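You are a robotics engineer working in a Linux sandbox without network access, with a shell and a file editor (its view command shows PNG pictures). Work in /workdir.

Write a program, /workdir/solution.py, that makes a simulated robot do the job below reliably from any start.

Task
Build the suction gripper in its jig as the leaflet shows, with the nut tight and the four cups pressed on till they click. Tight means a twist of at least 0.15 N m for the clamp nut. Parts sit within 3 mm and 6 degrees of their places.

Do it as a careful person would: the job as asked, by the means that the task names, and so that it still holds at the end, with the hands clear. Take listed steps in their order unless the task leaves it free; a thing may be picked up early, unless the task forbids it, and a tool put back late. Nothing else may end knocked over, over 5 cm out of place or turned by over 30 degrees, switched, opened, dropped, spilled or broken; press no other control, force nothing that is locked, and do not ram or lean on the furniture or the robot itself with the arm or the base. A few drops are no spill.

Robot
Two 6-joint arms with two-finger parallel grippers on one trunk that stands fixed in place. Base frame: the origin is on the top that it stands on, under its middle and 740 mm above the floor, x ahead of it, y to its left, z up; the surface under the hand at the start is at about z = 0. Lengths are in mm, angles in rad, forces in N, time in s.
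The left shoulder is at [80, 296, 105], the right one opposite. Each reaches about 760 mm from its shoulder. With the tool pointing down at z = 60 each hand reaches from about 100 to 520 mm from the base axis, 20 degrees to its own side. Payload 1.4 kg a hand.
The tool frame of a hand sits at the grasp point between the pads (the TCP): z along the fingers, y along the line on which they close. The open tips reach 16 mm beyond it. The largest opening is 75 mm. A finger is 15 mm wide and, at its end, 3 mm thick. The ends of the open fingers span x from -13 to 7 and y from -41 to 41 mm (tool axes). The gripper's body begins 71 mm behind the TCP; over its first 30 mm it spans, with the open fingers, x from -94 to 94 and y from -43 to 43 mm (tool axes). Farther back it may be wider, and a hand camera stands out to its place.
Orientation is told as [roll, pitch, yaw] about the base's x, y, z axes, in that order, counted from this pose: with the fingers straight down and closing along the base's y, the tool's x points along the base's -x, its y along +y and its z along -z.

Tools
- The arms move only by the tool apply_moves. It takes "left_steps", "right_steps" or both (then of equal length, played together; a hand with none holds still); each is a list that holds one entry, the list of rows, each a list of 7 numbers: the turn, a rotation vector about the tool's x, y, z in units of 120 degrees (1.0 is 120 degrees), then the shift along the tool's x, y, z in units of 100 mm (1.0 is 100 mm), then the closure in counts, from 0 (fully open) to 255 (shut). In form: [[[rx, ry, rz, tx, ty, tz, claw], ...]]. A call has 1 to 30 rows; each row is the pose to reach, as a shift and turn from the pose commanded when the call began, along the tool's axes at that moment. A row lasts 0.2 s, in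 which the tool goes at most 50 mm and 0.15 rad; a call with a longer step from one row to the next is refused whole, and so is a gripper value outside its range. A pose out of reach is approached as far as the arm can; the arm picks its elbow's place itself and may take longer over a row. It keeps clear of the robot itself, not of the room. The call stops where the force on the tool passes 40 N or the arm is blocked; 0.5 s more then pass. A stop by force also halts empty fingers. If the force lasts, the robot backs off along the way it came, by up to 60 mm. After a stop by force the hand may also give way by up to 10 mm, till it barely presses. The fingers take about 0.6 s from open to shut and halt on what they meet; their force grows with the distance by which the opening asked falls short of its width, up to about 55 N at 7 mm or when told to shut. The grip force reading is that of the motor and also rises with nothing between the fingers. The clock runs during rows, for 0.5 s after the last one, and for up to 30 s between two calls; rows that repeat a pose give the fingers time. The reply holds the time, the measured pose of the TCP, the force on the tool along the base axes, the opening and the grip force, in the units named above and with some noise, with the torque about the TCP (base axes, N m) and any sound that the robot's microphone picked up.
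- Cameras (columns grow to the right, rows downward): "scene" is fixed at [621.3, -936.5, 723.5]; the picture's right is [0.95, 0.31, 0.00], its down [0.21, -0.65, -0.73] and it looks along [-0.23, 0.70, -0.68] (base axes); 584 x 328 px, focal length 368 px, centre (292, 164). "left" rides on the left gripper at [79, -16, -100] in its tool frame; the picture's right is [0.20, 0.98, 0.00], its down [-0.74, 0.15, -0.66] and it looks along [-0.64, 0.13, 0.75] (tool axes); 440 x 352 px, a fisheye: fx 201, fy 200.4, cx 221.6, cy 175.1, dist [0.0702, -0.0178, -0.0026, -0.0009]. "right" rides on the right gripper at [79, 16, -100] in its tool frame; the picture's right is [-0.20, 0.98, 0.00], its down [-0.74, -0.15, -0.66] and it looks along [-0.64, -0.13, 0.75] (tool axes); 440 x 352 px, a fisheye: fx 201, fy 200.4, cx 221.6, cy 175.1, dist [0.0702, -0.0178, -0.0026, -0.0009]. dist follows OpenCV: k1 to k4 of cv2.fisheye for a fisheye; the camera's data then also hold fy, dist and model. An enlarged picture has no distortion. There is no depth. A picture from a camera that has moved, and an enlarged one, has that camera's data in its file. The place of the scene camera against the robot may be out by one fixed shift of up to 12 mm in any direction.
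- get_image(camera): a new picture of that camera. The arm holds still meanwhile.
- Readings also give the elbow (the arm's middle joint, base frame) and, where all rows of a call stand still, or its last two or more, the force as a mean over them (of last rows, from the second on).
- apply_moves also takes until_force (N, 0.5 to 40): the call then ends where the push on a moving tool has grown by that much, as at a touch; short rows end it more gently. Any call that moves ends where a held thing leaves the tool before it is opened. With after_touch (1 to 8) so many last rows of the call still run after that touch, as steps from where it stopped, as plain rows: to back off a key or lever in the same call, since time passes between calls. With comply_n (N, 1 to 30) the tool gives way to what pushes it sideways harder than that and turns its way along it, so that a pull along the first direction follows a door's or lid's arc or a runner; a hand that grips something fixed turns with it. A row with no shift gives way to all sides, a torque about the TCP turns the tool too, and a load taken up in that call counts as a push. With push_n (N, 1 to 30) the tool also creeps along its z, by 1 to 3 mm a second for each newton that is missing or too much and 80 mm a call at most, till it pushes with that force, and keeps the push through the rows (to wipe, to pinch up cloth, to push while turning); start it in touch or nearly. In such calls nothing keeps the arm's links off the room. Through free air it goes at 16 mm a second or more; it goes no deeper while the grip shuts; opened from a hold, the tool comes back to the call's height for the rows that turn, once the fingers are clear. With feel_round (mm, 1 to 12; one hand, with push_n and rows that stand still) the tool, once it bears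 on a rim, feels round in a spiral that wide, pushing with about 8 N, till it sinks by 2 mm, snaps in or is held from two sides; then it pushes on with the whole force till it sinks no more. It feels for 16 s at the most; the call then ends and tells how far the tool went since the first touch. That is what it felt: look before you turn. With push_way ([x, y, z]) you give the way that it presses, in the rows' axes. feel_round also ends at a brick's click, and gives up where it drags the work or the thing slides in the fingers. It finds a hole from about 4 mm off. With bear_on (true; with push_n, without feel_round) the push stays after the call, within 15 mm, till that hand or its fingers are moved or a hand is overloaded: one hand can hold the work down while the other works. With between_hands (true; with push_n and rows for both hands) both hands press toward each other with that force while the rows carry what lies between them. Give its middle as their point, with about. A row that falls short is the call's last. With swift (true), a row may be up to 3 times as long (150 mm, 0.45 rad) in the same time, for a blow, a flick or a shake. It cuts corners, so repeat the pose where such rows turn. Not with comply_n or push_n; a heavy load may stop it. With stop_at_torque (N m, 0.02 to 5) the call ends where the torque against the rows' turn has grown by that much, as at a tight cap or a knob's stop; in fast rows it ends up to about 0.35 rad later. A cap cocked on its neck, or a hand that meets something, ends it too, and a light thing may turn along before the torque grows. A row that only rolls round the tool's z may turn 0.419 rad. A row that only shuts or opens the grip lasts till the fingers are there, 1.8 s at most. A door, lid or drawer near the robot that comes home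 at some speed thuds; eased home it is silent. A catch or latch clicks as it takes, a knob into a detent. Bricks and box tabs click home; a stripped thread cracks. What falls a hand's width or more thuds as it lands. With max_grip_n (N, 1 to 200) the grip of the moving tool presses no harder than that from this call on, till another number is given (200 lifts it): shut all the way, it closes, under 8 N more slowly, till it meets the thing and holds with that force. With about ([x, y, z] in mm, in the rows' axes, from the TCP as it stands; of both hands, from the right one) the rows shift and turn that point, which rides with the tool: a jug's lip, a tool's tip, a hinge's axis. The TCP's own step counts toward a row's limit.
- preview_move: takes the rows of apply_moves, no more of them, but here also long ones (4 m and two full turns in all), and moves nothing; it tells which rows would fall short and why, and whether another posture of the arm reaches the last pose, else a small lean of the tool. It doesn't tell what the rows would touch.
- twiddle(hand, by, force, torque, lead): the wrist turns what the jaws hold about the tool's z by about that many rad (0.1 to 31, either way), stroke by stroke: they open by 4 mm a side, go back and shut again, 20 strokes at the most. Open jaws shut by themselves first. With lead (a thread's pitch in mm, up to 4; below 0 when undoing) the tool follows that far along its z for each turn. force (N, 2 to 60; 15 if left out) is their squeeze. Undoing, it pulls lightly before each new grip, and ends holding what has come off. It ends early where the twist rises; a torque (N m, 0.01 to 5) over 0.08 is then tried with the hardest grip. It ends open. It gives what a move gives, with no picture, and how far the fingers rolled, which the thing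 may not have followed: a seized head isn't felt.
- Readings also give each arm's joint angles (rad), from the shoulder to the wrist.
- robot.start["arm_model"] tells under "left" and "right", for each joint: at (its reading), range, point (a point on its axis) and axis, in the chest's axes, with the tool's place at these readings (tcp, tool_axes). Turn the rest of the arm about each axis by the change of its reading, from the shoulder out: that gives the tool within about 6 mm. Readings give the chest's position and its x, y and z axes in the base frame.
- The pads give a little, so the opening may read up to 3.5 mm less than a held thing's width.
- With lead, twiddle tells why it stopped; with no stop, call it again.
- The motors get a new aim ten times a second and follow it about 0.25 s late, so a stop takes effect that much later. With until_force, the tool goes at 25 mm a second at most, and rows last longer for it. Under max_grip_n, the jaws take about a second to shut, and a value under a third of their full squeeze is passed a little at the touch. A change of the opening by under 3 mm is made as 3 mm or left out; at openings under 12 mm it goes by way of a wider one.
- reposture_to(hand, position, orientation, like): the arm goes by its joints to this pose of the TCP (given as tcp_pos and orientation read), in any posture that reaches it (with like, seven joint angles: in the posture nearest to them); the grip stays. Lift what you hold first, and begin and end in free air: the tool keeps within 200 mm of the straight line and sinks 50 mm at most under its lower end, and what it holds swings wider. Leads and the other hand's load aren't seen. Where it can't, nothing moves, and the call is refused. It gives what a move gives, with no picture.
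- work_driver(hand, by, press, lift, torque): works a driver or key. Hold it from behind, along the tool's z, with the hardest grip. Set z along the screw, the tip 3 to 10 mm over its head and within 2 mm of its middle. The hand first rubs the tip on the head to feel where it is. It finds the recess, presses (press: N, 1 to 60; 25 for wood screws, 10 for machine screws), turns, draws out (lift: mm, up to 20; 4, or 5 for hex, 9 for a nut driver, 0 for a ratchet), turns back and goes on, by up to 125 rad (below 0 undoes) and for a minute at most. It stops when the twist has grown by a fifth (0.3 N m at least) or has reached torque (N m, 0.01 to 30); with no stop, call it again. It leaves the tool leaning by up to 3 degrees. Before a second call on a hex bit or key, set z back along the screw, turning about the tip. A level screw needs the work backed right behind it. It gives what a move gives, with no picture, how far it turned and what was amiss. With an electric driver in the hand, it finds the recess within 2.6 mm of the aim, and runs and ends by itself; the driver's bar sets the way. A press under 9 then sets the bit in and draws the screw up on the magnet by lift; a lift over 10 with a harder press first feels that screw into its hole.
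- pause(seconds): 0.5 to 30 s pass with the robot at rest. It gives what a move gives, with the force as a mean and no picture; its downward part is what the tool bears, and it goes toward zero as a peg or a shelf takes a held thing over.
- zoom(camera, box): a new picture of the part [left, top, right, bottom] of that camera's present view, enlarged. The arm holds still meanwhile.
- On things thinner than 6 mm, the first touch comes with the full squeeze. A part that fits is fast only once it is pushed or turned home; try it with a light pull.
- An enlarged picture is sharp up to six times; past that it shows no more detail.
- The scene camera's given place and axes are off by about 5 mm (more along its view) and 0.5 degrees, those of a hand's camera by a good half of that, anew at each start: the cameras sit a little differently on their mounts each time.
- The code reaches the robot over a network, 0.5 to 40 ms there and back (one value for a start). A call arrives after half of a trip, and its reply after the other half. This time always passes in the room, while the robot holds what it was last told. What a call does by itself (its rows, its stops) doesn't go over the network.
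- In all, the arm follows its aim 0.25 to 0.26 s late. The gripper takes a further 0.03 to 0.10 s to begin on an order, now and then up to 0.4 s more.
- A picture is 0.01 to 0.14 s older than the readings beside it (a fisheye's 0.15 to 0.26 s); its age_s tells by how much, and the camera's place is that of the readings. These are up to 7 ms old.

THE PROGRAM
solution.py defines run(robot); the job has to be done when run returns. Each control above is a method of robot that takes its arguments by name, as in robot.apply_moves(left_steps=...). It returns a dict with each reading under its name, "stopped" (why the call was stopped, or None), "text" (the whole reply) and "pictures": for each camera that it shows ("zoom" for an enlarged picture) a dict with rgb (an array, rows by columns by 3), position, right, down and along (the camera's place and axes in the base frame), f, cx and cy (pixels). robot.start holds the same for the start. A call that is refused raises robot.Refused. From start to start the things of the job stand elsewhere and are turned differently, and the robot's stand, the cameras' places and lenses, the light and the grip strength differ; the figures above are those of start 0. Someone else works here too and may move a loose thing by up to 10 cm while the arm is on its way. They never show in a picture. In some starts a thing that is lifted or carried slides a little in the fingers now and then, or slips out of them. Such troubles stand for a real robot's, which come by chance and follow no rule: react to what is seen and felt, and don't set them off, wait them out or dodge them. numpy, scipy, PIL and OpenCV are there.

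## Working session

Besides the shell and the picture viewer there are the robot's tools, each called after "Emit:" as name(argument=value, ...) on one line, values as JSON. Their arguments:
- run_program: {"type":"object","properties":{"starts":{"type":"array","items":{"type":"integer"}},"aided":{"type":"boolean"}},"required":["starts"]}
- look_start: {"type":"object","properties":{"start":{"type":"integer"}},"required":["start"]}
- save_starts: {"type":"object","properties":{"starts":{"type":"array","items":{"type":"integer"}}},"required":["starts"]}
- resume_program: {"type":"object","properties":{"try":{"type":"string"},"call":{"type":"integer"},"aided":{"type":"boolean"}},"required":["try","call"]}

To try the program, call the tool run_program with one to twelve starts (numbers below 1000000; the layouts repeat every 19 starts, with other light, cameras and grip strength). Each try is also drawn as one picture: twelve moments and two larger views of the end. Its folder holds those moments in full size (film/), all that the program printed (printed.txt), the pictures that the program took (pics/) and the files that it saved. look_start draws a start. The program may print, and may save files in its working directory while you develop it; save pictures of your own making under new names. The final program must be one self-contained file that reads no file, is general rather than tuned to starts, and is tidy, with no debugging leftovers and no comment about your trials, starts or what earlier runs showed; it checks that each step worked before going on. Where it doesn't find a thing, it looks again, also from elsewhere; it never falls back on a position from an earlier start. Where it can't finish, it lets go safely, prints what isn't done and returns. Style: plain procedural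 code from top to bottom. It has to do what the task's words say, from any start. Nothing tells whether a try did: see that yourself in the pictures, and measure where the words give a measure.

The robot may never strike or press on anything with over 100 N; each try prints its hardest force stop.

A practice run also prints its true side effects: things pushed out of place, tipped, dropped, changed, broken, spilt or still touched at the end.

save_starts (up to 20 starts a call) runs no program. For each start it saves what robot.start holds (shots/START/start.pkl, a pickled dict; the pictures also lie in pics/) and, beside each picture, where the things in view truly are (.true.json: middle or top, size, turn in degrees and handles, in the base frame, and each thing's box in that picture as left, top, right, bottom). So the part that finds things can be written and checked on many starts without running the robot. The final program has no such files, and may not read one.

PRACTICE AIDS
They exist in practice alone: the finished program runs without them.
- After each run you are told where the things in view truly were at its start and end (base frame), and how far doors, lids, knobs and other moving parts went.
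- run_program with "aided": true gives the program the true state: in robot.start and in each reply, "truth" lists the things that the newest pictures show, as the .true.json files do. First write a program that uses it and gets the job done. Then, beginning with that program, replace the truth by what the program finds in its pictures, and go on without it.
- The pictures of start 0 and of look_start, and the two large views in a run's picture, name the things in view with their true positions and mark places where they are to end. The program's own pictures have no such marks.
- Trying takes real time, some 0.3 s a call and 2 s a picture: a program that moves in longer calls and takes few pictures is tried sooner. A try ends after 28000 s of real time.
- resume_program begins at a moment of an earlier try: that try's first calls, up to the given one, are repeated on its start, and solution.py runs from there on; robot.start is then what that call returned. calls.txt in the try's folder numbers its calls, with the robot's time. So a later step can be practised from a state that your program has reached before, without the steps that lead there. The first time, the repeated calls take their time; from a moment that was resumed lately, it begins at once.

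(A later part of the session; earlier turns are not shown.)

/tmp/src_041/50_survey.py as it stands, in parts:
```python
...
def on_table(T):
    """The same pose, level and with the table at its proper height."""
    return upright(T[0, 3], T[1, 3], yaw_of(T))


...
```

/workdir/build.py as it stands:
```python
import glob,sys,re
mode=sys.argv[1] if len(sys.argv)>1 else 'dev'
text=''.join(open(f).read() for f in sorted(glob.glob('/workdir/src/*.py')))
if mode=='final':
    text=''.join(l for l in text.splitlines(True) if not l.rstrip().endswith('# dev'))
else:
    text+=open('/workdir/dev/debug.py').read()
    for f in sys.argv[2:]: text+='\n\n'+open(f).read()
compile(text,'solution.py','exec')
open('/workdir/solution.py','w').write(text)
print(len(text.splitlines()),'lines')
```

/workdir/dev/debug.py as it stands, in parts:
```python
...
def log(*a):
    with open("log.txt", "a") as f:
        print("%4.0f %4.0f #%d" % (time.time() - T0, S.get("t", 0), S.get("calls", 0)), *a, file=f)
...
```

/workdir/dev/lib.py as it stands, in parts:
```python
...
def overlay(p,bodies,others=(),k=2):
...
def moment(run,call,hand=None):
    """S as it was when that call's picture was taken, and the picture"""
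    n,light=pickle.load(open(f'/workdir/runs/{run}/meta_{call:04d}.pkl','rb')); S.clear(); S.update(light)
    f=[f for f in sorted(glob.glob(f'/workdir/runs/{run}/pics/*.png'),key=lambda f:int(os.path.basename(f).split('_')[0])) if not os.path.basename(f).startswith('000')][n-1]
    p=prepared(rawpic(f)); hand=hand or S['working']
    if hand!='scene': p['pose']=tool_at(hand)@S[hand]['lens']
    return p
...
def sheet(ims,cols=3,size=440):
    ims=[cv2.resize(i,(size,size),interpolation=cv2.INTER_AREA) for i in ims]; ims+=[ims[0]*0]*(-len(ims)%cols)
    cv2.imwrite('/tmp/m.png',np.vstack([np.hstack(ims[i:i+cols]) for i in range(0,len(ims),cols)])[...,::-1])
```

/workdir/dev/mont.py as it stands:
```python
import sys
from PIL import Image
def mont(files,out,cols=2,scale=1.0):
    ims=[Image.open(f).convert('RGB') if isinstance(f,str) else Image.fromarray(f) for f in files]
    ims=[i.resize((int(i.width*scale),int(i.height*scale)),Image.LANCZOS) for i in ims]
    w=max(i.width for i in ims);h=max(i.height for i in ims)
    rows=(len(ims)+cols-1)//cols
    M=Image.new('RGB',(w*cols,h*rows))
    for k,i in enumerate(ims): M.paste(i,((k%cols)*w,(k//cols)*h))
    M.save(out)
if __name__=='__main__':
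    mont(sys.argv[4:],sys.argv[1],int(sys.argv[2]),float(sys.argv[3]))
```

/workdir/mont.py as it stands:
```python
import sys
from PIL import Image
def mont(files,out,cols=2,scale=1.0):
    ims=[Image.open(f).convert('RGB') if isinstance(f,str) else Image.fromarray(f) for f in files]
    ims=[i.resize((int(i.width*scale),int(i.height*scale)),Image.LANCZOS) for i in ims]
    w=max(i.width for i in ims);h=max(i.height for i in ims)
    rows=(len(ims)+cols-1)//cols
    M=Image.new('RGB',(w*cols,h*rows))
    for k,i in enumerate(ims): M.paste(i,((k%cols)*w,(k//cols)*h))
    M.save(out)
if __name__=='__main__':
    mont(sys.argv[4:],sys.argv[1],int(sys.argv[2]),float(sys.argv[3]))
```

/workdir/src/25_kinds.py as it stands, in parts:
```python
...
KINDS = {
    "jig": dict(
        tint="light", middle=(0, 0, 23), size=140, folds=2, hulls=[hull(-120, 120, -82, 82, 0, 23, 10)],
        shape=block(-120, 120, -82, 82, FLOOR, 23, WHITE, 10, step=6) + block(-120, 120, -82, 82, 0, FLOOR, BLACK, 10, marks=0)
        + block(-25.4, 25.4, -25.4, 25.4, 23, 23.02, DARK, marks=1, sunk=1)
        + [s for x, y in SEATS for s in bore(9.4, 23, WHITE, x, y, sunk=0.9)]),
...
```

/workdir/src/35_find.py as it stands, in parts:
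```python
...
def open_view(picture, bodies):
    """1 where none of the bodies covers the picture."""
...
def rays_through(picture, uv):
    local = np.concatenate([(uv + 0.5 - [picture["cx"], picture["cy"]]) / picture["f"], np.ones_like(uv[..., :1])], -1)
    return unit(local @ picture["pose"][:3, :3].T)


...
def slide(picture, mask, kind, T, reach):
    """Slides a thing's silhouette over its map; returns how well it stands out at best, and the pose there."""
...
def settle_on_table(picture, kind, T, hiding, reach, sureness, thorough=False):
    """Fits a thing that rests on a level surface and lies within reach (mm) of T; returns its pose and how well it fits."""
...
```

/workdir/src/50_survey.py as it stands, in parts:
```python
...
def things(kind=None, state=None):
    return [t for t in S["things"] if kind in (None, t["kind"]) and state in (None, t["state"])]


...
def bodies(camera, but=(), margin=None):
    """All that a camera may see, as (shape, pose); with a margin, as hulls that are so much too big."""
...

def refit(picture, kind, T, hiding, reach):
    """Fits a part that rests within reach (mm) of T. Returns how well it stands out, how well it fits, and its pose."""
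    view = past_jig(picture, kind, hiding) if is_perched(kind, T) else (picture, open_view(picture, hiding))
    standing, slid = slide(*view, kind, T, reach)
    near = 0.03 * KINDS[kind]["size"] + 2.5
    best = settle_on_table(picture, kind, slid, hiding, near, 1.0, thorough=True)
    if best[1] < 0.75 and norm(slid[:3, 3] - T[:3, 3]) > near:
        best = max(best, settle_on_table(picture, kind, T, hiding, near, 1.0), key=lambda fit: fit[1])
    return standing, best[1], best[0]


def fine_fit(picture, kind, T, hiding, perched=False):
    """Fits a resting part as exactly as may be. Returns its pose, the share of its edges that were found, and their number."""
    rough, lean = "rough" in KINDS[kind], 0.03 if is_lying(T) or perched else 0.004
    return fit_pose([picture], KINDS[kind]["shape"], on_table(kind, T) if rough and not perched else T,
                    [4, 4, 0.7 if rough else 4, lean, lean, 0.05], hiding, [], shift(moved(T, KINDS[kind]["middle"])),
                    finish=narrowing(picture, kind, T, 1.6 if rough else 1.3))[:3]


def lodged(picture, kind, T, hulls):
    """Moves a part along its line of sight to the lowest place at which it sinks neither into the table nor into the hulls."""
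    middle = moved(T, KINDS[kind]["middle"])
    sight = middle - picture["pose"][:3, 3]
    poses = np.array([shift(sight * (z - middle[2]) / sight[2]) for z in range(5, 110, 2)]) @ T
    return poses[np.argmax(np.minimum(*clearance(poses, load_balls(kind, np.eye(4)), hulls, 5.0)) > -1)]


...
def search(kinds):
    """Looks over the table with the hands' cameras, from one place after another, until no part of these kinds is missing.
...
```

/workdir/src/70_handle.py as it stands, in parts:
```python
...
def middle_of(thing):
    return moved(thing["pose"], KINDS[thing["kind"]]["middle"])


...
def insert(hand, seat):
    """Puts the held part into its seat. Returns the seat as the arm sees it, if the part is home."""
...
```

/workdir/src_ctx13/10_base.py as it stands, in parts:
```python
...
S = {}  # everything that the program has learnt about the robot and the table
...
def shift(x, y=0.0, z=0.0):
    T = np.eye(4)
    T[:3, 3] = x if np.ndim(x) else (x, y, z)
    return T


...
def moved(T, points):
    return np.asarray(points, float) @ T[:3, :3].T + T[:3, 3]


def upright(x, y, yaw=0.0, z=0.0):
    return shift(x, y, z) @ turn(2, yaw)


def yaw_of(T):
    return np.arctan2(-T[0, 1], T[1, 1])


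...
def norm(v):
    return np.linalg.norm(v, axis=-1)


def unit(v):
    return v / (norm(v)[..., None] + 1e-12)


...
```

Emit:
run_program(starts=[227,229,236,241,261,262])

```text
start 227: the program ran to its end; ended at 632 s after 278 calls; force stops 0; side effects: none; picture: runs/051_start227/film.png
truly, at the start (base frame, mm): square hub middle [216.0, 66.0, 35.0], turned 2.0 degrees; long arm middle [282.0, 237.0, 8.0], turned 137.0 degrees; short arm middle [502.0, -162.0, 11.0], turned 54.0 degrees; vacuum ejector middle [483.0, -343.0, 11.0], turned 57.0 degrees; cup stem middle [215.0, 178.0, 36.0], turned 35.0 degrees; coil spring middle [260.0, -37.0, 12.0], turned -24.0 degrees; cup stem middle [160.0, -216.0, 36.0], turned 19.0 degrees; coil spring middle [315.0, 18.0, 12.0], turned -64.0 degrees; cup stem middle [378.0, -18.0, 36.0], turned 94.0 degrees; coil spring middle [116.0, -135.0, 12.0], turned 111.0 degrees; cup stem middle [397.0, 125.0, 36.0], turned 8.0 degrees; coil spring middle [173.0, 169.0, 12.0], turned 63.0 degrees; clamp nut middle [616.0, -550.0, 9.0], turned -153.0 degrees; suction cup middle [318.0, -433.0, 16.0], turned -44.0 degrees; suction cup middle [519.0, -502.0, 16.0], turned -80.0 degrees; suction cup middle [746.0, -449.0, 16.0], turned 2.0 degrees
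truly, at the end (base frame, mm): square hub middle [364.0, -202.0, 45.0], turned 45.0 degrees; long arm middle [282.0, 237.0, 8.0], turned 137.0 degrees; short arm middle [502.0, -162.0, 11.0], turned 54.0 degrees; vacuum ejector middle [483.0, -343.0, 11.0], turned 57.0 degrees; cup stem middle [297.0, -135.0, 46.0], turned -9.0 degrees; coil spring middle [260.0, -37.0, 12.0], turned -24.0 degrees; cup stem middle [406.0, -159.0, 46.0], turned 49.0 degrees; coil spring middle [315.0, 18.0, 12.0], turned -64.0 degrees; cup stem middle [431.0, -269.0, 46.0], turned 50.0 degrees; coil spring middle [116.0, -135.0, 12.0], turned 111.0 degrees; cup stem middle [361.0, -112.0, 31.0], turned 101.0 degrees; coil spring middle [173.0, 169.0, 12.0], turned 63.0 degrees; clamp nut middle [616.0, -550.0, 9.0], turned -153.0 degrees; suction cup middle [569.0, -434.0, 16.0], turned -43.0 degrees; suction cup middle [318.0, -433.0, 16.0], turned -44.0 degrees; suction cup middle [519.0, -502.0, 16.0], turned -80.0 degrees
Not done: these parts are not in place: stem, long arm, short arm, ejector, nut

start 229: the program ran to its end; ended at 1270 s after 580 calls; force stops 0; side effects: none; picture: runs/051_start229/film.png
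truly, at the start (base frame, mm): square hub middle [433.0, 12.0, 35.0], turned -41.0 degrees; long arm middle [233.0, 181.0, 8.0], turned 146.0 degrees; short arm middle [542.0, -113.0, 11.0], turned 57.0 degrees; vacuum ejector middle [495.0, -273.0, 11.0], turned 164.0 degrees; cup stem middle [32.0, 177.0, 36.0], turned -116.0 degrees; coil spring middle [121.0, -147.0, 12.0], turned -56.0 degrees; cup stem middle [43.0, 82.0, 36.0], turned -29.0 degrees; coil spring middle [113.0, -42.0, 12.0], turned -71.0 degrees; cup stem middle [238.0, 70.0, 36.0], turned 1.0 degrees; coil spring middle [74.0, 43.0, 12.0], turned 64.0 degrees; cup stem middle [398.0, 115.0, 36.0], turned 178.0 degrees; coil spring middle [-21.0, 82.0, 12.0], turned -82.0 degrees; clamp nut middle [648.0, -466.0, 9.0], turned -66.0 degrees; suction cup middle [604.0, -246.0, 16.0], turned -30.0 degrees; suction cup middle [403.0, -358.0, 16.0], turned 66.0 degrees; suction cup middle [574.0, -420.0, 16.0], turned 55.0 degrees
truly, at the end (base frame, mm): square hub middle [329.0, -96.0, 45.0], turned -135.0 degrees; long arm middle [329.0, -96.0, 40.0], turned 135.0 degrees; short arm middle [329.0, -96.0, 43.0], turned 135.0 degrees; vacuum ejector middle [332.0, -99.0, 59.0], turned -45.0 degrees; cup stem middle [261.0, -28.0, 46.0], turned -128.0 degrees; coil spring middle [121.0, -147.0, 12.0], turned -56.0 degrees; cup stem middle [371.0, -53.0, 46.0], turned -88.0 degrees; coil spring middle [113.0, -42.0, 12.0], turned -71.0 degrees; cup stem middle [396.0, -163.0, 46.0], turned -30.0 degrees; coil spring middle [74.0, 43.0, 12.0], turned 64.0 degrees; cup stem middle [286.0, -138.0, 46.0], turned 101.0 degrees; coil spring middle [-21.0, 82.0, 12.0], turned -82.0 degrees; clamp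 nut middle [329.0, -96.0, 79.0], turned 18.0 degrees; suction cup middle [604.0, -246.0, 16.0], turned -30.0 degrees; suction cup middle [403.0, -358.0, 16.0], turned 66.0 degrees; suction cup middle [574.0, -420.0, 16.0], turned 55.0 degrees
The gripper is built.

start 236: the program ran to its end; ended at 1134 s after 541 calls; force stops 0; side effects: none; picture: runs/051_start236/film.png
truly, at the start (base frame, mm): square hub middle [112.0, 18.0, 35.0], turned -126.0 degrees; long arm middle [302.0, 68.0, 8.0], turned -25.0 degrees; short arm middle [602.0, -207.0, 11.0], turned -141.0 degrees; vacuum ejector middle [278.0, -434.0, 11.0], turned -86.0 degrees; cup stem middle [294.0, -43.0, 36.0], turned 82.0 degrees; coil spring middle [431.0, -57.0, 12.0], turned -155.0 degrees; cup stem middle [146.0, -114.0, 36.0], turned 66.0 degrees; coil spring middle [167.0, -18.0, 12.0], turned -104.0 degrees; cup stem middle [208.0, -234.0, 36.0], turned 162.0 degrees; coil spring middle [16.0, 72.0, 12.0], turned 46.0 degrees; cup stem middle [289.0, 234.0, 36.0], turned 176.0 degrees; coil spring middle [195.0, 34.0, 12.0], turned 9.0 degrees; suction cup middle [493.0, -81.0, 16.0], turned 101.0 degrees; suction cup middle [473.0, -477.0, 16.0], turned 140.0 degrees; suction cup middle [677.0, -548.0, 16.0], turned 23.0 degrees; suction cup middle [494.0, -320.0, 16.0], turned -13.0 degrees
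truly, at the end (base frame, mm): square hub middle [364.0, -202.0, 45.0], turned 134.0 degrees; long arm middle [364.0, -202.0, 40.0], turned -45.0 degrees; short arm middle [364.0, -202.0, 43.0], turned -45.0 degrees; vacuum ejector middle [368.0, -205.0, 59.0], turned -45.0 degrees; cup stem middle [431.0, -269.0, 46.0], turned 36.0 degrees; coil spring middle [431.0, -57.0, 12.0], turned -155.0 degrees; cup stem middle [297.0, -134.0, 46.0], turned -89.0 degrees; coil spring middle [167.0, -18.0, 12.0], turned -104.0 degrees; cup stem middle [406.0, -159.0, 46.0], turned -169.0 degrees; coil spring middle [16.0, 72.0, 12.0], turned 46.0 degrees; cup stem middle [322.0, -244.0, 46.0], turned 132.0 degrees; coil spring middle [195.0, 34.0, 12.0], turned 9.0 degrees; clamp nut middle [364.0, -202.0, 79.0], turned 17.0 degrees; suction cup middle [493.0, -81.0, 16.0], turned 101.0 degrees; suction cup middle [473.0, -477.0, 16.0], turned 140.0 degrees; suction cup middle [677.0, -548.0, 16.0], turned 23.0 degrees
The gripper is built.

start 241: the program ran to its end; ended at 1157 s after 548 calls; force stops 0; side effects: none; picture: runs/051_start241/film.png
truly, at the start (base frame, mm): square hub middle [442.0, -67.0, 35.0], turned -25.0 degrees; long arm middle [280.0, -332.0, 8.0], turned 133.0 degrees; short arm middle [610.0, -298.0, 11.0], turned 134.0 degrees; vacuum ejector middle [413.0, -422.0, 11.0], turned -133.0 degrees; cup stem middle [370.0, 8.0, 36.0], turned 48.0 degrees; coil spring middle [478.0, -117.0, 12.0], turned 129.0 degrees; cup stem middle [211.0, 175.0, 36.0], turned 42.0 degrees; coil spring middle [321.0, 35.0, 12.0], turned 125.0 degrees; cup stem middle [303.0, -37.0, 36.0], turned -83.0 degrees; coil spring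 middle [106.0, -94.0, 12.0], turned -150.0 degrees; cup stem middle [248.0, 65.0, 36.0], turned 23.0 degrees; coil spring middle [381.0, -29.0, 12.0], turned -134.0 degrees; clamp nut middle [544.0, -576.0, 9.0], turned -125.0 degrees; suction cup middle [524.0, -164.0, 16.0], turned -170.0 degrees; suction cup middle [515.0, -460.0, 16.0], turned -57.0 degrees; suction cup middle [488.0, -387.0, 16.0], turned -3.0 degrees
truly, at the end (base frame, mm): square hub middle [364.0, -202.0, 45.0], turned -136.0 degrees; long arm middle [364.0, -202.0, 40.0], turned 135.0 degrees; short arm middle [364.0, -201.0, 43.0], turned 135.0 degrees; vacuum ejector middle [367.0, -205.0, 59.0], turned -45.0 degrees; cup stem middle [431.0, -269.0, 46.0], turned -12.0 degrees; coil spring middle [478.0, -117.0, 12.0], turned 129.0 degrees; cup stem middle [321.0, -244.0, 46.0], turned -19.0 degrees; coil spring middle [321.0, 35.0, 12.0], turned 125.0 degrees; cup stem middle [406.0, -159.0, 46.0], turned -113.0 degrees; coil spring middle [106.0, -94.0, 12.0], turned -150.0 degrees; cup stem middle [297.0, -134.0, 46.0], turned -167.0 degrees; coil spring middle [381.0, -29.0, 12.0], turned -134.0 degrees; clamp nut middle [364.0, -202.0, 79.0], turned -69.0 degrees; suction cup middle [524.0, -164.0, 16.0], turned -170.0 degrees; suction cup middle [515.0, -460.0, 16.0], turned -57.0 degrees; suction cup middle [488.0, -387.0, 16.0], turned -3.0 degrees
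The gripper is built.

start 261: the program ran to its end; ended at 297 s after 110 calls; force stops 0; side effects: none; picture: runs/051_start261/film.png
truly, at the start (base frame, mm): square hub middle [127.0, -150.0, 35.0], turned -111.0 degrees; long arm middle [104.0, -29.0, 8.0], turned -147.0 degrees; short arm middle [534.0, -168.0, 11.0], turned 66.0 degrees; vacuum ejector middle [442.0, -429.0, 11.0], turned 154.0 degrees; cup stem middle [384.0, -21.0, 36.0], turned 25.0 degrees; coil spring middle [171.0, -54.0, 12.0], turned -87.0 degrees; cup stem middle [265.0, 55.0, 36.0], turned -72.0 degrees; coil spring middle [287.0, -304.0, 12.0], turned -9.0 degrees; cup stem middle [230.0, -33.0, 36.0], turned -51.0 degrees; coil spring middle [306.0, 199.0, 12.0], turned -32.0 degrees; cup stem middle [109.0, 133.0, 36.0], turned 32.0 degrees; coil spring middle [235.0, 157.0, 12.0], turned -102.0 degrees; clamp nut middle [478.0, -370.0, 9.0], turned -41.0 degrees; suction cup middle [425.0, -61.0, 16.0], turned -16.0 degrees; suction cup middle [560.0, -366.0, 16.0], turned 97.0 degrees; suction cup middle [591.0, -469.0, 16.0], turned -16.0 degrees
truly, at the end (base frame, mm): square hub middle [401.0, -138.0, 58.0], turned -113.0 degrees; long arm middle [104.0, -29.0, 8.0], turned -147.0 degrees; short arm middle [534.0, -168.0, 11.0], turned 66.0 degrees; vacuum ejector middle [442.0, -429.0, 11.0], turned 154.0 degrees; cup stem middle [384.0, -21.0, 36.0], turned 25.0 degrees; coil spring middle [171.0, -54.0, 12.0], turned -87.0 degrees; cup stem middle [265.0, 55.0, 36.0], turned -72.0 degrees; coil spring middle [287.0, -304.0, 12.0], turned -9.0 degrees; cup stem middle [230.0, -33.0, 36.0], turned -51.0 degrees; coil spring middle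 [306.0, 199.0, 12.0], turned -32.0 degrees; cup stem middle [109.0, 133.0, 36.0], turned 32.0 degrees; coil spring middle [235.0, 157.0, 12.0], turned -102.0 degrees; clamp nut middle [478.0, -370.0, 9.0], turned -41.0 degrees; suction cup middle [425.0, -61.0, 16.0], turned -16.0 degrees; suction cup middle [560.0, -366.0, 16.0], turned 97.0 degrees; suction cup middle [591.0, -469.0, 16.0], turned -16.0 degrees
Not done: these parts are not in place: hub, stem, stem, stem, stem, long arm, short arm, ejector, nut

start 262: the program ran to its end; ended at 1008 s after 279 calls; force stops 0; side effects: none; picture: runs/051_start262/film.png
truly, at the start (base frame, mm): square hub middle [431.0, 250.0, 35.0], turned -111.0 degrees; long arm middle [408.0, 441.0, 8.0], turned -87.0 degrees; short arm middle [399.0, 114.0, 11.0], turned -171.0 degrees; vacuum ejector middle [396.0, -171.0, 11.0], turned 150.0 degrees; cup stem middle [136.0, 369.0, 36.0], turned -175.0 degrees; coil spring middle [456.0, 526.0, 12.0], turned -17.0 degrees; cup stem middle [201.0, 753.0, 36.0], turned 127.0 degrees; coil spring middle [332.0, 723.0, 12.0], turned -27.0 degrees; cup stem middle [191.0, 571.0, 36.0], turned -20.0 degrees; coil spring middle [269.0, 592.0, 12.0], turned 180.0 degrees; cup stem middle [286.0, 641.0, 36.0], turned -24.0 degrees; coil spring middle [351.0, 448.0, 12.0], turned -10.0 degrees; clamp nut middle [165.0, -117.0, 9.0], turned 162.0 degrees; suction cup middle [69.0, 142.0, 16.0], turned 114.0 degrees; suction cup middle [253.0, -21.0, 16.0], turned -146.0 degrees; suction cup middle [233.0, -201.0, 16.0], turned -84.0 degrees
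truly, at the end (base frame, mm): square hub middle [64.0, -123.0, 35.0], turned 60.0 degrees; long arm middle [408.0, 441.0, 8.0], turned -87.0 degrees; short arm middle [72.0, 537.0, 11.0], turned -35.0 degrees; vacuum ejector middle [396.0, -171.0, 11.0], turned 150.0 degrees; cup stem middle [136.0, 369.0, 36.0], turned -175.0 degrees; coil spring middle [456.0, 526.0, 12.0], turned -17.0 degrees; cup stem middle [201.0, 753.0, 36.0], turned 127.0 degrees; coil spring middle [332.0, 723.0, 12.0], turned -27.0 degrees; cup stem middle [191.0, 571.0, 36.0], turned -20.0 degrees; coil spring middle [269.0, 592.0, 12.0], turned 180.0 degrees; cup stem middle [286.0, 641.0, 36.0], turned -24.0 degrees; coil spring middle [351.0, 448.0, 12.0], turned -10.0 degrees; clamp nut middle [165.0, -117.0, 9.0], turned 162.0 degrees; suction cup middle [69.0, 142.0, 16.0], turned 114.0 degrees; suction cup middle [233.0, -201.0, 16.0], turned -84.0 degrees; assembly jig middle [265.0, 250.0, 12.0], turned -90.0 degrees
Not done: these parts are not in place: hub, stem, stem, stem, stem, long arm, short arm, ejector, nut
```

```bash
cd /workdir && python3 build.py dev >/dev/null; p() { awk '/DROP/{s=""} {s=s"\n"$0} END{print s}' runs/051_start$1/log.txt | grep -v "checkpoint\|  perch \|rests\|relocate\| loose \| jig \|marks\|stock" | sed 's/  */ /g; s/\[ /[/g; s/^ //' | cut -d' ' -f3- | cut -c1-125 | head -$2; }; p 227 24; p 261 20; p 262 50
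```

```text
#270 DROP stem [311.69 -99.81 132.67] [108.77 -37.2 ]
#271 HEARD heard: thud
#272 UNLOAD stem 0.0
#273 FORGET stem [301.69 -98.65 209.99]
#276 search right [214.91 -59.09 15. ] 99 60 ['stem']
#277 perched? stem 0.16 4 vs 0.83 109
#277 PERCHED stem [343.17 -111.08 29.9 ] 96
#277 close-up stem 0.83 [327.92 -106.54] 96
#277 add stem [327.92 -106.54 31.57] -16.54968562638541
#277 plan stem [327.92 -106.54] no grip
#277 plan stem [327.92 -106.54] no grip

#87 DROP hub [398.27 -156.6 145.16] [21.24 -75.21]
#88 HEARD heard: thud
#89 UNLOAD hub 0.0
#90 FORGET hub [394.5 -159.22 224.44]
#93 search right [493.34 -137.14 15. ] 77 52 ['hub']
#94 perched? hub 0.45 19 vs 0.54 76
#94 close-up hub 0.45 [468.88 -97.54] 114
#95 perched? hub 0.38 17 vs 0.31 24
#95 close-up hub 0.38 [511.72 -139.79] 114
#96 perched? hub 0.41 24 vs 0.6 45
#96 PERCHED hub [681.51 -216.31 39.86] 126
#96 close-up hub 0.6 [663.84 -218.38] 126
#96 add hub [663.84 -218.38 52.8 ] 17.898051530962743
#96 plan hub [663.84 -218.38] no grip
#96 plan hub [663.84 -218.38] no grip
#96 rake hub cost 4.4 gain 26 tip [-28.67 36.39 -35.86] way [0.62 -0.79 0. ] tilt 42
#100 perched? hub 0.29 22 vs 0.64 59
#100 PERCHED hub [660.95 -192.13 60.08] 120
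#100 close-up hub 0.64 [652.86 -209.3 ] 120

#109 DROP hub [341.11 185. 130.84] [-68.43 -79.81]
#110 HEARD heard: thud
#111 UNLOAD hub 0.0
#112 FORGET hub [336.7 180.75 205.47]
#115 search left [412.17 112.08 15. ] 101 58 ['hub']
#116 perched? hub 0.0 0 vs 0.27 6
#116 close-up hub 0.0 [303.64 239.31] 0
#118 search left [392.39 322.1 15. ] 97 29 ['hub']
#119 perched? hub 0.74 169 vs 0.58 79
#119 close-up hub 0.74 [373.84 198.05] 114
#119 add hub [373.84 198.05 31.69] 3.2209855611598828
#119 plan hub [373.84 198.05] no grip
#119 plan hub [373.84 198.05] left cost 7.8 tilt 4 to [66.67 488.36] FALLEN 114 -> 114
#119 plan short arm [406.25 119.54] left cost 0.9 tilt 12 to [73.12 541.08]
#122 measure short arm 0.98 [0.02 0.34 0.23] z 0.19 0
#125 measure short arm 0.97 [-0. 0. 0.01] z 0.38 0
#125 second [-1.05 -1.1 0.15 0. ]
#127 settle [0.7] [2.03 2.3 5.67 -2.24 7.81 -3.08]
#130 closed 23.7 [-0.1 0.37 -2.26 -4.41 -2.15 -3.49] [0.19 -0. -2.24 -0. -2.12 -0. ]
#134 SLID short arm 0.82 0.98 [-0.67 -0. 0.02 -6.34 -12.54 -7.42]
#134 in hand 0.98 [-0.67 -0. 0.02 -6.34 -12.54 -7.42] 169
#136 put [2.31 -1.62 3.76 -7.53 -9.15 2.13]
#139 plan hub [373.84 198.05] left cost 7.4 tilt 0 to [149.78 89.69] FALLEN 114 -> 114
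#141 leaflet 0.83 52 [2.33 -2.57 0.03 -0.04 0.03 -0.83]
#142 perched? hub 0.79 100 vs 0.0 0
#142 close-up hub 0.79 [357.91 196.72] 90
#142 lost hub [-15.93 -1.33]
#143 perched? hub 0.76 88 vs 0.44 20
#143 measure hub 0.8 [0.2 0.62 -0.86] z 24.27 91
#143 plan hub [357.62 196.72] left cost 3.8 tilt 20 to [338.64 -30.05] FALLEN 90 -> 11
#144 RESYNC None [-1.06 0.11 2.07 -77.33 -10.89 -5.82]
#146 plan hub [357.62 196.72] left cost 5.5 tilt 8 to [63.44 -113.33] FALLEN 90 -> 17
#149 leaflet 0.9 53 [-1.52 -1.77 0.04 -0.04 0.54 -3.79]
#150 measure hub 0.74 [-0.02 -0.02 0.19] z 25.59 90
#154 measure hub 0.8 [-0.06 0.16 0.03] z 25.37 91
#154 second [0.17 0.16 -0.22 0. ]
#156 settle [1.0] [2.86 7.01 -1.68 2.19 8.2 1.31]
#159 closed 13.0 [-1.62 0.4 -3.17 3.58 -5.56 2.7 ] [-1.52 0.03 -3.08 3.95 -5.44 0.57]
#164 SLID hub 0.67 0.95 [1.19 0.48 -0.32 3.07 20.51 6.07]
#164 in hand 0.95 [1.19 0.48 -0.32 3.07 20.51 6.07] 291
#167 put [1.44 1.15 5.66 7.12 -13.68 -2.64]
#170 plan hub [62.84 -116.53] left cost 1.8 tilt 12 to None
#173 perched? hub 0.46 85 vs 0.0 0
#173 close-up hub 0.46 [61.81 -123.24] 0
#174 perched? hub 0.02 0 vs 0.0 0
#174 close-up hub 0.02 [77.97 -38.92] 0
#174 FORGET hub [62.84 -116.53 0. ]
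#176 search left [67.49 -86.66 15. ] 100 81 ['hub']
#177 perched? hub 0.58 191 vs 0.0 0
```

```bash
cd /workdir && cat > /tmp/v.py <<'EOF'
exec(open('/workdir/dev/lib.py').read())
ims=[]
for run,call,kind,T in [('051_start262',172,'hub',upright(64,-123,np.radians(60))),('051_start262',173,'hub',upright(64,-123,np.radians(60))),('051_start262',177,'hub',upright(64,-123,np.radians(60))),('051_start261',93,None,None),('051_start261',96,None,None),('051_start227',277,'stem',None)]:
    p=moment(run,call); hid=bodies(S['working'],but=things(kind,'loose') if kind else [])
    if T is not None:
        T,share=settle_on_table(p,kind,T,hid,6,2,True); print(share, fine_fit(p,kind,T,hid)[1:], p['f'])
    ims.append(overlay(p,[(KINDS[kind]['shape'],T)] if T is not None else [],hid))
sheet(ims,3,420)
EOF
python3 /tmp/v.py; awk '{n=substr($3,2)+0} n>=170&&n<=280' runs/051_start262/log.txt | grep "stock\|close-up\|relocate hub" | sed 's/  */ /g; s/\[ /[/g; s/^ //' | cut -d' ' -f3- | cut -c1-125 | grep -v "hub \[\]" | head -20;  awk '{n=substr($3,2)+0} n>=93&&n<=93' runs/051_start261/log.txt | grep "stock\|marks" | cut -c1-200
```

```text
0.5677083333333334 (np.float64(0.6324786324786325), 148) 185.2
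0.6666666666666666 (np.float64(0.8062283737024222), 233) 432.7
0.75 (np.float64(0.7973421926910299), 240) 987.6
#172 relocate hub 0.42 0.4 [-1.65 -6.98 0.76] 0.027 185
#172 stock left hub [(0.23, 0.38, 46, -111, 115)]
#173 close-up hub 0.46 [61.81 -123.24] 0
#174 close-up hub 0.02 [77.97 -38.92] 0
#176 stock left hub [(0.84, 0.51, 63, -122, 0), (0.06, 0.31, -95, 25, 90)]
#177 close-up hub 0.58 [62.04 -125.25] 0
#178 close-up hub 0.21 [-77.84 -6.02] 90
#180 stock left hub [(0.75, 0.56, 62, -121, 0), (0.21, 0.26, 154, -294, 114)]
#181 close-up hub 0.66 [61.72 -121.96] 0
#187 relocate hub 0.49 0.64 [-0.01 1.67 1. ] 0.012 187
#188 relocate hub 0.5 0.42 [-0.38 -4.63 -0.56] 0.045 594
#188 stock left hub [(0.58, 0.51, 61, -122, 0)]
#189 close-up hub 0.41 [60.32 -126.14] 0
#190 close-up hub 0.44 [59.65 -127.02] 0
#192 stock left hub [(0.64, 0.41, 64, -121, 0)]
#193 close-up hub 0.64 [63.84 -122.21] 0
#198 relocate hub 0.5 0.61 [-2.42 1.89 0.95] 0.004 182
#199 relocate hub 0.51 0.43 [-0.48 -5.33 -0.49] 0.051 579
#199 stock left hub [(0.59, 0.44, 61, -122, 0)]
#200 close-up hub 0.43 [60.08 -126.91] 0
 212  160 #93 stock right hub [(0.39, 0.49, 434, -63, 114), (0.38, 0.27, 510, -139, 116), (0.31, 0.42, 413, -140, 115), (0.1, 0.62, 738, -230, 115)]
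 212  160 #93    marks [[739.0, -197.0, 30.0], [403.0, -179.0, 30.0]]
```

View /tmp/m.png

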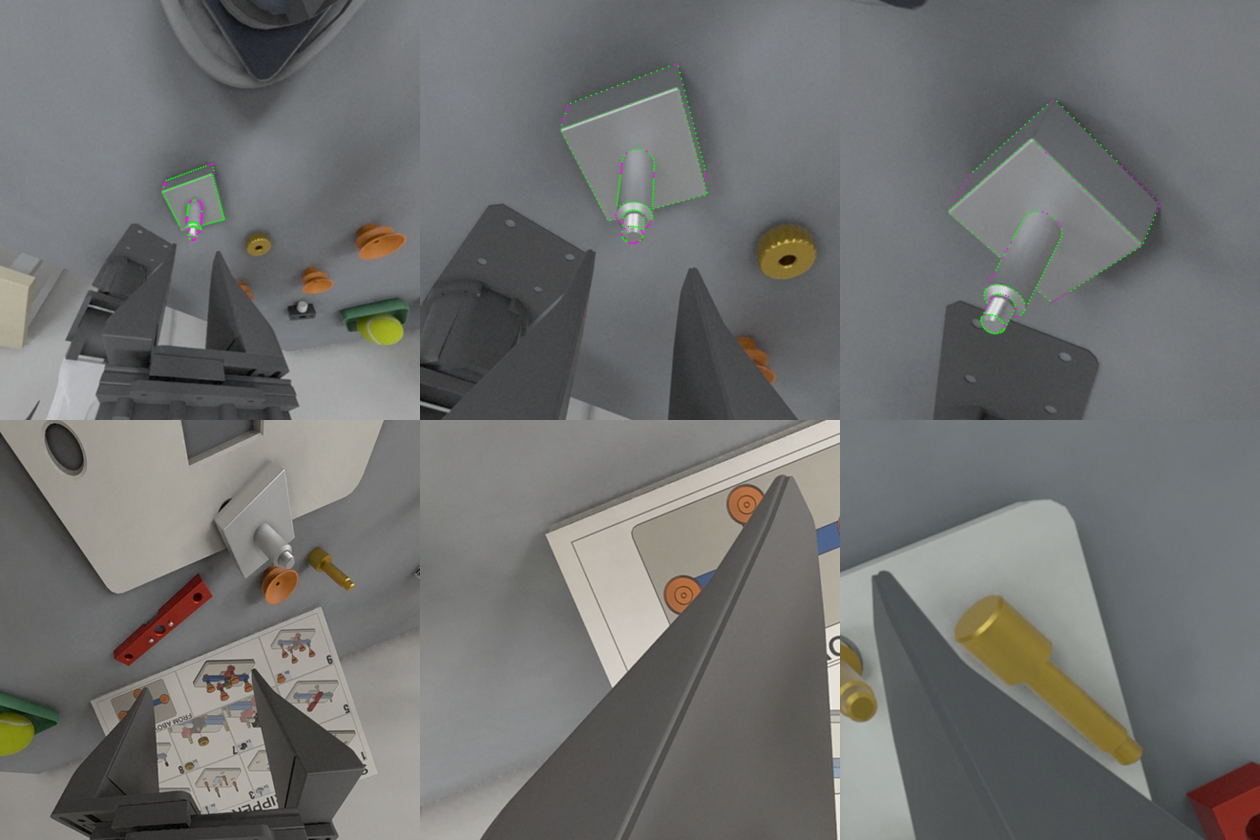

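```bash
cd /workdir && cat > /tmp/v.py <<'EOF'
exec(open('/workdir/dev/lib.py').read())
kind='hub'
for call in (173,177,188,199):
    p=moment('051_start262',call); hid=bodies(S['working'],but=things(kind,'loose'))
    T0=upright(62,-122,np.radians(60))
    for sure in (1,2,4):
        T,share=settle_on_table(p,kind,T0,hid,6,sure,True); P,s2,n=fine_fit(p,kind,T,hid); P,s3,n=fine_fit(p,kind,P,hid)
        print(call,sure,round(share,2),T[:3,3],round(np.degrees(yaw_of(T))),'fine',round(s2,2),round(s3,2),P[:3,3], 'eye',p['pose'][:3,3])
    print('  slide',slide(p,open_view(p,hid),kind,T0,10)[0],slide(p,open_view(p,hid),kind,T0,10)[1][:3,3])
print(S['left']['errors'], len(S['left']['levels']), len(S['left']['sightings']))
EOF
python3 /tmp/v.py; cat runs/04[68]_*/log.txt runs/050*/log.txt | grep "relocate hub" | awk '{print $7}' | sort -n | head -12 | tr '\n' ' '; cat runs/04[68]_*/log.txt runs/050*/log.txt | grep -c "relocate hub";  cat runs/04[68]_*/log.txt runs/050*/log.txt | grep "measure" | sed 's/.* z //' | awk '{print ($1<0?-$1:$1)}' | sort -n | awk '{a[NR]=$1} END{print a[int(NR*.5)],a[int(NR*.9)],a[int(NR*.99)],a[NR-5],a[NR]}'
```

```text
173 1 0.46 [  61.97 -123.32    0.65] 59 fine 0.78 0.78 [  60.2  -121.95    5.04] eye [  0.69 -38.35 188.78]
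173 2 0.66 [  60.57 -122.04    4.36] 60 fine 0.81 0.79 [  60.19 -121.96    5.03] eye [  0.69 -38.35 188.78]
173 4 0.64 [  60.2  -121.82    5.04] 60 fine 0.78 0.8 [  60.16 -121.97    5.03] eye [  0.69 -38.35 188.78]
  slide 0.44603586 [  61.9  -125.29    0.  ]
177 1 0.58 [  62.04 -125.21    0.49] 61 fine 0.8 0.8 [  62.17 -122.33    3.02] eye [110.63 110.94 254.77]
177 2 0.75 [  62.56 -121.65    3.38] 60 fine 0.8 0.8 [  62.16 -122.33    3.01] eye [110.63 110.94 254.77]
177 4 0.75 [  62.58 -121.17    3.8 ] 60 fine 0.8 0.8 [  62.16 -122.33    3.01] eye [110.63 110.94 254.77]
  slide 0.5209713 [  60.23 -125.98   -0.  ]
188 1 0.42 [  61.34 -124.92    0.44] 63 fine 0.7 0.77 [  61.08 -121.82    5.2 ] eye [ 68.82 -22.75 189.87]
188 2 0.58 [  61.38 -121.87    4.54] 60 fine 0.75 0.76 [  61.09 -121.6     5.37] eye [ 68.82 -22.75 189.87]
188 4 0.56 [  61.33 -121.8     4.73] 60 fine 0.75 0.76 [  61.06 -121.64    5.41] eye [ 68.82 -22.75 189.87]
  slide 0.5069785 [  59.52 -126.75    0.  ]
199 1 0.42 [  60.92 -125.61    0.51] 63 fine 0.59 0.7 [  60.78 -122.86    4.93] eye [ 69.57 -26.18 187.97]
199 2 0.58 [  61.01 -122.32    5.06] 60 fine 0.73 0.76 [  60.72 -121.99    6.08] eye [ 69.57 -26.18 187.97]
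199 4 0.58 [  60.95 -122.24    5.32] 60 fine 0.75 0.76 [  60.67 -122.03    6.14] eye [ 69.57 -26.18 187.97]
  slide 0.52249575 [  59.53 -126.73   -0.  ]
[ 0.01 -0.01  0.    0.1   0.03  0.01 -0.09 22.01  1.91 -7.14  0.02  0.01  0.   -1.06  2.45 -2.08  0.    0.    0.  ] 3 10
0.1 0.58 0.64 0.65 0.66 0.67 0.67 0.68 0.7 0.7 0.71 0.71 66
0.44 1.86 1144 1275 1447
```

```bash
cd /workdir && cat > /tmp/v.py <<'EOF'
import glob,re,numpy as np
Z=[];Sh={}
for f in sorted(glob.glob('runs/04[468]_*/log.txt')+glob.glob('runs/050_*/log.txt')):
    for l in open(f):
        m=re.search(r'#(\d+) +measure (hub|stem|long arm|short arm|ejector) ([\d.]+) .* z (-?[\d.]+) 0$',l)
        if m: Z.append((abs(float(m[4])),f[5:17],m[1],m[2],m[3]))
        m=re.search(r'relocate ([a-z ]+) (-?[\d.]+) ([\d.]+) .* (\d+)$',l)
        if m and int(m[4])>330: Sh.setdefault(m[1],[]).append(float(m[3]))
Z.sort(reverse=True); print(len(Z),np.percentile([z[0] for z in Z],[50,90,99])); print(Z[:8])
for k,v in Sh.items(): print(k,len(v),np.percentile(v,[0,1,5,25,50]).round(2))
EOF
python3 /tmp/v.py
```

```text
390 [0.61   1.542  2.9196]
[(4.59, '048_start248', '214', 'stem', '0.83'), (3.56, '046_start229', '188', 'stem', '0.79'), (3.39, '048_start249', '263', 'short arm', '0.95'), (3.24, '046_start230', '289', 'ejector', '0.92'), (2.88, '044_start214', '127', 'ejector', '0.84'), (2.81, '048_start247', '121', 'stem', '0.96'), (2.78, '050_start258', '179', 'stem', '0.96'), (2.64, '048_start248', '159', 'stem', '0.95')]
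ejector 83 [0.29 0.31 0.37 0.87 0.9 ]
cup 294 [0.03 0.47 0.72 0.84 0.97]
nut 118 [0.07 0.55 0.74 0.78 0.84]
spring 272 [0.2  0.67 0.86 1.06 1.12]
stem 140 [0.6  0.61 0.64 0.75 0.85]
hub 33 [0.58 0.6  0.65 0.73 0.78]
short arm 92 [0.27 0.32 0.35 0.78 0.9 ]
long arm 13 [0.76 0.76 0.77 0.85 0.93]
```

```bash
cd /workdir && grep "relocate \(ejector\|short arm\|hub\|stem\)" runs/04[468]_*/log.txt runs/050_*/log.txt | awk '{f=$NF; for(i=1;i<=NF;i++) if($i ~ /^\[/){s=$(i-1);break}; if (f>330 && s<0.63) print}' | sed 's/runs.//; s/.log.txt: *[0-9]* *[0-9]*//; s/  */ /g' | cut -c1-100
```

```text
046_start228 #128 relocate stem 0.88 0.61 [ 0.13 -0.44 0.34] -0.0 807
046_start229 #188 relocate stem 0.71 0.62 [-0.11 -0.66 1.26] 0.0 1161
046_start230 #272 relocate ejector 0.93 0.32 [ 1.69 -2.6 -0.99] -0.023 530
046_start230 #275 relocate ejector 0.91 0.31 [-0.19 -2.97 2.48] 0.015 604
046_start230 #279 relocate ejector 0.88 0.33 [ 0.1 -0.06 -0.48] 0.005 560
046_start230 #282 relocate ejector 0.94 0.33 [ 4.94 -8.86 0.51] -3.139 592
046_start230 #286 relocate ejector 0.88 0.29 [ 1.21 -0.63 -0.86] -0.021 567
046_start235 #272 relocate short arm 0.61 0.34 [-0.12 -0.06 0.07] -0.001 442
046_start235 #283 relocate short arm 0.57 0.36 [ 0.07 -3.27 0.05] 0.048 442
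046_start235 #338 relocate short arm 0.28 0.37 [ 0.36 -0.02 0.03] -0.001 442
046_start235 #343 relocate short arm 0.63 0.51 [-0.35 -0.1 0.02] 0.001 458
046_start235 #348 relocate short arm 0.7 0.33 [-3.69 -0.76 -0.16] -0.005 402
046_start235 #361 relocate short arm 0.52 0.34 [-0.31 -0. -0.04] -0.001 423
046_start235 #366 relocate short arm 0.68 0.38 [-6.87 -4.33 0.18] 0.05 435
046_start235 #372 relocate short arm 0.42 0.27 [-0.36 1.15 0.02] -0.021 452
046_start235 #382 relocate short arm 0.59 0.34 [ 0.57 0.31 -0.21] -0.023 379
048_start243 #166 relocate stem 0.68 0.6 [ 0.35 -0.53 0.73] 0.0 1124
048_start243 #239 relocate stem 0.89 0.62 [-0.19 -1.12 1.03] -0.0 813
048_start244 #366 relocate short arm 0.86 0.56 [-0.12 -1.2 0.68] -0.006 379
048_start249 #254 relocate short arm 0.87 0.4 [-14.53 15.15 -1.22] 0.002 468
050_start255 #87 relocate hub 0.65 0.58 [ 0.39 0.15 -0.3 ] -0.002 602
```

```bash
cd /workdir && cat > /tmp/e.py <<'EOF'
import sys; sys.path.insert(0,'/workdir/dev'); from ed import *
sub('src/50_survey.py','''    if best[1] < 0.75 and norm(slid[:3, 3] - T[:3, 3]) > near:
        best = max(best, settle_on_table(picture, kind, T, hiding, near, 1.0), key=lambda fit: fit[1])
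''','''    if best[1] < 0.75 and norm(slid[:3, 3] - T[:3, 3]) > near:
        best = max(best, settle_on_table(picture, kind, T, hiding, near, 1.0), key=lambda fit: fit[1])
    for height in (4, -4) if "rough" not in KINDS[kind] else ():  # far from the jig, the arm may misjudge its height
        if best[1] < 0.75:
            fit = settle_on_table(picture, kind, seen_higher(picture, kind, slid, height), hiding, near, 2.0)
            best = fit if fit[1] > best[1] + 0.08 else best
''')
sub('src/50_survey.py','''def refit(picture''','''def seen_higher(picture, kind, T, height):
    """A part's pose after it has risen by height along its line of sight."""
    sight = moved(T, KINDS[kind]["middle"]) - picture["pose"][:3, 3]
    return shift(sight * height / sight[2]) @ T


def refit(picture''')
sub('src/50_survey.py','''    middle = moved(T, KINDS[kind]["middle"])
    sight = middle - picture["pose"][:3, 3]
    poses = np.array([shift(sight * (z - middle[2]) / sight[2]) for z in range(5, 110, 2)]) @ T
''','''    poses = np.array([seen_higher(picture, kind, T, height) for height in np.arange(5, 110, 2) - moved(T, KINDS[kind]["middle"])[2]])
''')
EOF
python3 /tmp/e.py; cat > /tmp/v.py <<'EOF'
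exec(open('/workdir/dev/lib.py').read())
ims=[]
for run,kind,cs in [('046_start230','ejector',(272,275,279,282,286)),('048_start249','short arm',(254,)),('048_start244','short arm',(366,)),('051_start262','hub',(173,188,199)),('050_start255','hub',(87,)),('046_start229','stem',(188,)),('048_start243','stem',(166,239)),('046_start228','stem',(128,))]:
  for call in cs:
    p=moment(run,call); axis=rays_through(p,np.array(p['size'])/2.)
    c=things(kind,'loose')
    th=min(c,key=lambda t:-unit(middle_of(t)-p['pose'][:3,3])@axis) if c else dict(pose=upright(62,-122,1.05)); hid=bodies(S['working'],but=[th])
    st,share,T=refit(p,kind,on_table(kind,th['pose']),hid,21); P,s2,n=fine_fit(p,kind,T,hid)
    print(run,call,kind,round(float(st),2),round(share,2),T[:3,3],'fine',round(s2,2),P[:3,3]); ims.append(overlay(p,[(KINDS[kind]['shape'],T)],hid))
sheet(ims,5,250)
EOF
python3 /tmp/v.py
```

```text
046_start230 272 ejector 0.93 0.86 [ 554.79 -624.24    5.47] fine 0.87 [ 554.85 -624.34    5.51]
046_start230 275 ejector 0.91 0.86 [ 552.84 -624.76    4.64] fine 0.92 [ 552.96 -625.01    4.58]
046_start230 279 ejector 0.88 0.83 [ 553.31 -623.96    5.06] fine 0.84 [ 553.36 -624.1     4.98]
046_start230 282 ejector 0.94 0.84 [ 552.25 -624.99    4.71] fine 0.91 [ 552.38 -625.26    4.64]
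046_start230 286 ejector 0.88 0.8 [ 552.73 -624.84    5.56] fine 0.83 [ 552.78 -624.97    5.51]
048_start249 254 short arm 0.87 0.4 [ 621.86 -212.06   -0.82] fine 0.43 [ 622.12 -212.77   -1.63]
048_start244 366 short arm 0.86 0.56 [ 674.84 -573.24    0.9 ] fine 0.98 [ 675.15 -573.28    0.8 ]
051_start262 173 hub 0.44 0.65 [  60.33 -121.79    5.01] fine 0.8 [  60.25 -121.92    5.04]
051_start262 188 hub 0.5 0.58 [  61.38 -121.8     4.71] fine 0.76 [  61.19 -121.58    5.2 ]
051_start262 199 hub 0.51 0.57 [  61.01 -122.24    5.24] fine 0.73 [  60.82 -122.      5.83]
050_start255 87 hub 0.65 0.58 [116.54  27.03   0.63] fine 0.89 [116.13  26.29   2.02]
046_start229 188 stem 0.71 0.62 [ 41.54 170.26   1.41] fine 0.81 [ 41.06 171.03   3.54]
048_start243 166 stem 0.68 0.75 [144.21 363.5   -2.03] fine 0.89 [144.36 363.19   0.3 ]
048_start243 239 stem 0.89 0.7 [201.59 566.04   1.57] fine 0.88 [201.1  565.43   2.86]
046_start228 128 stem 0.88 0.75 [51.91 84.74  2.83] fine 0.91 [51.5  84.48  3.37]
```

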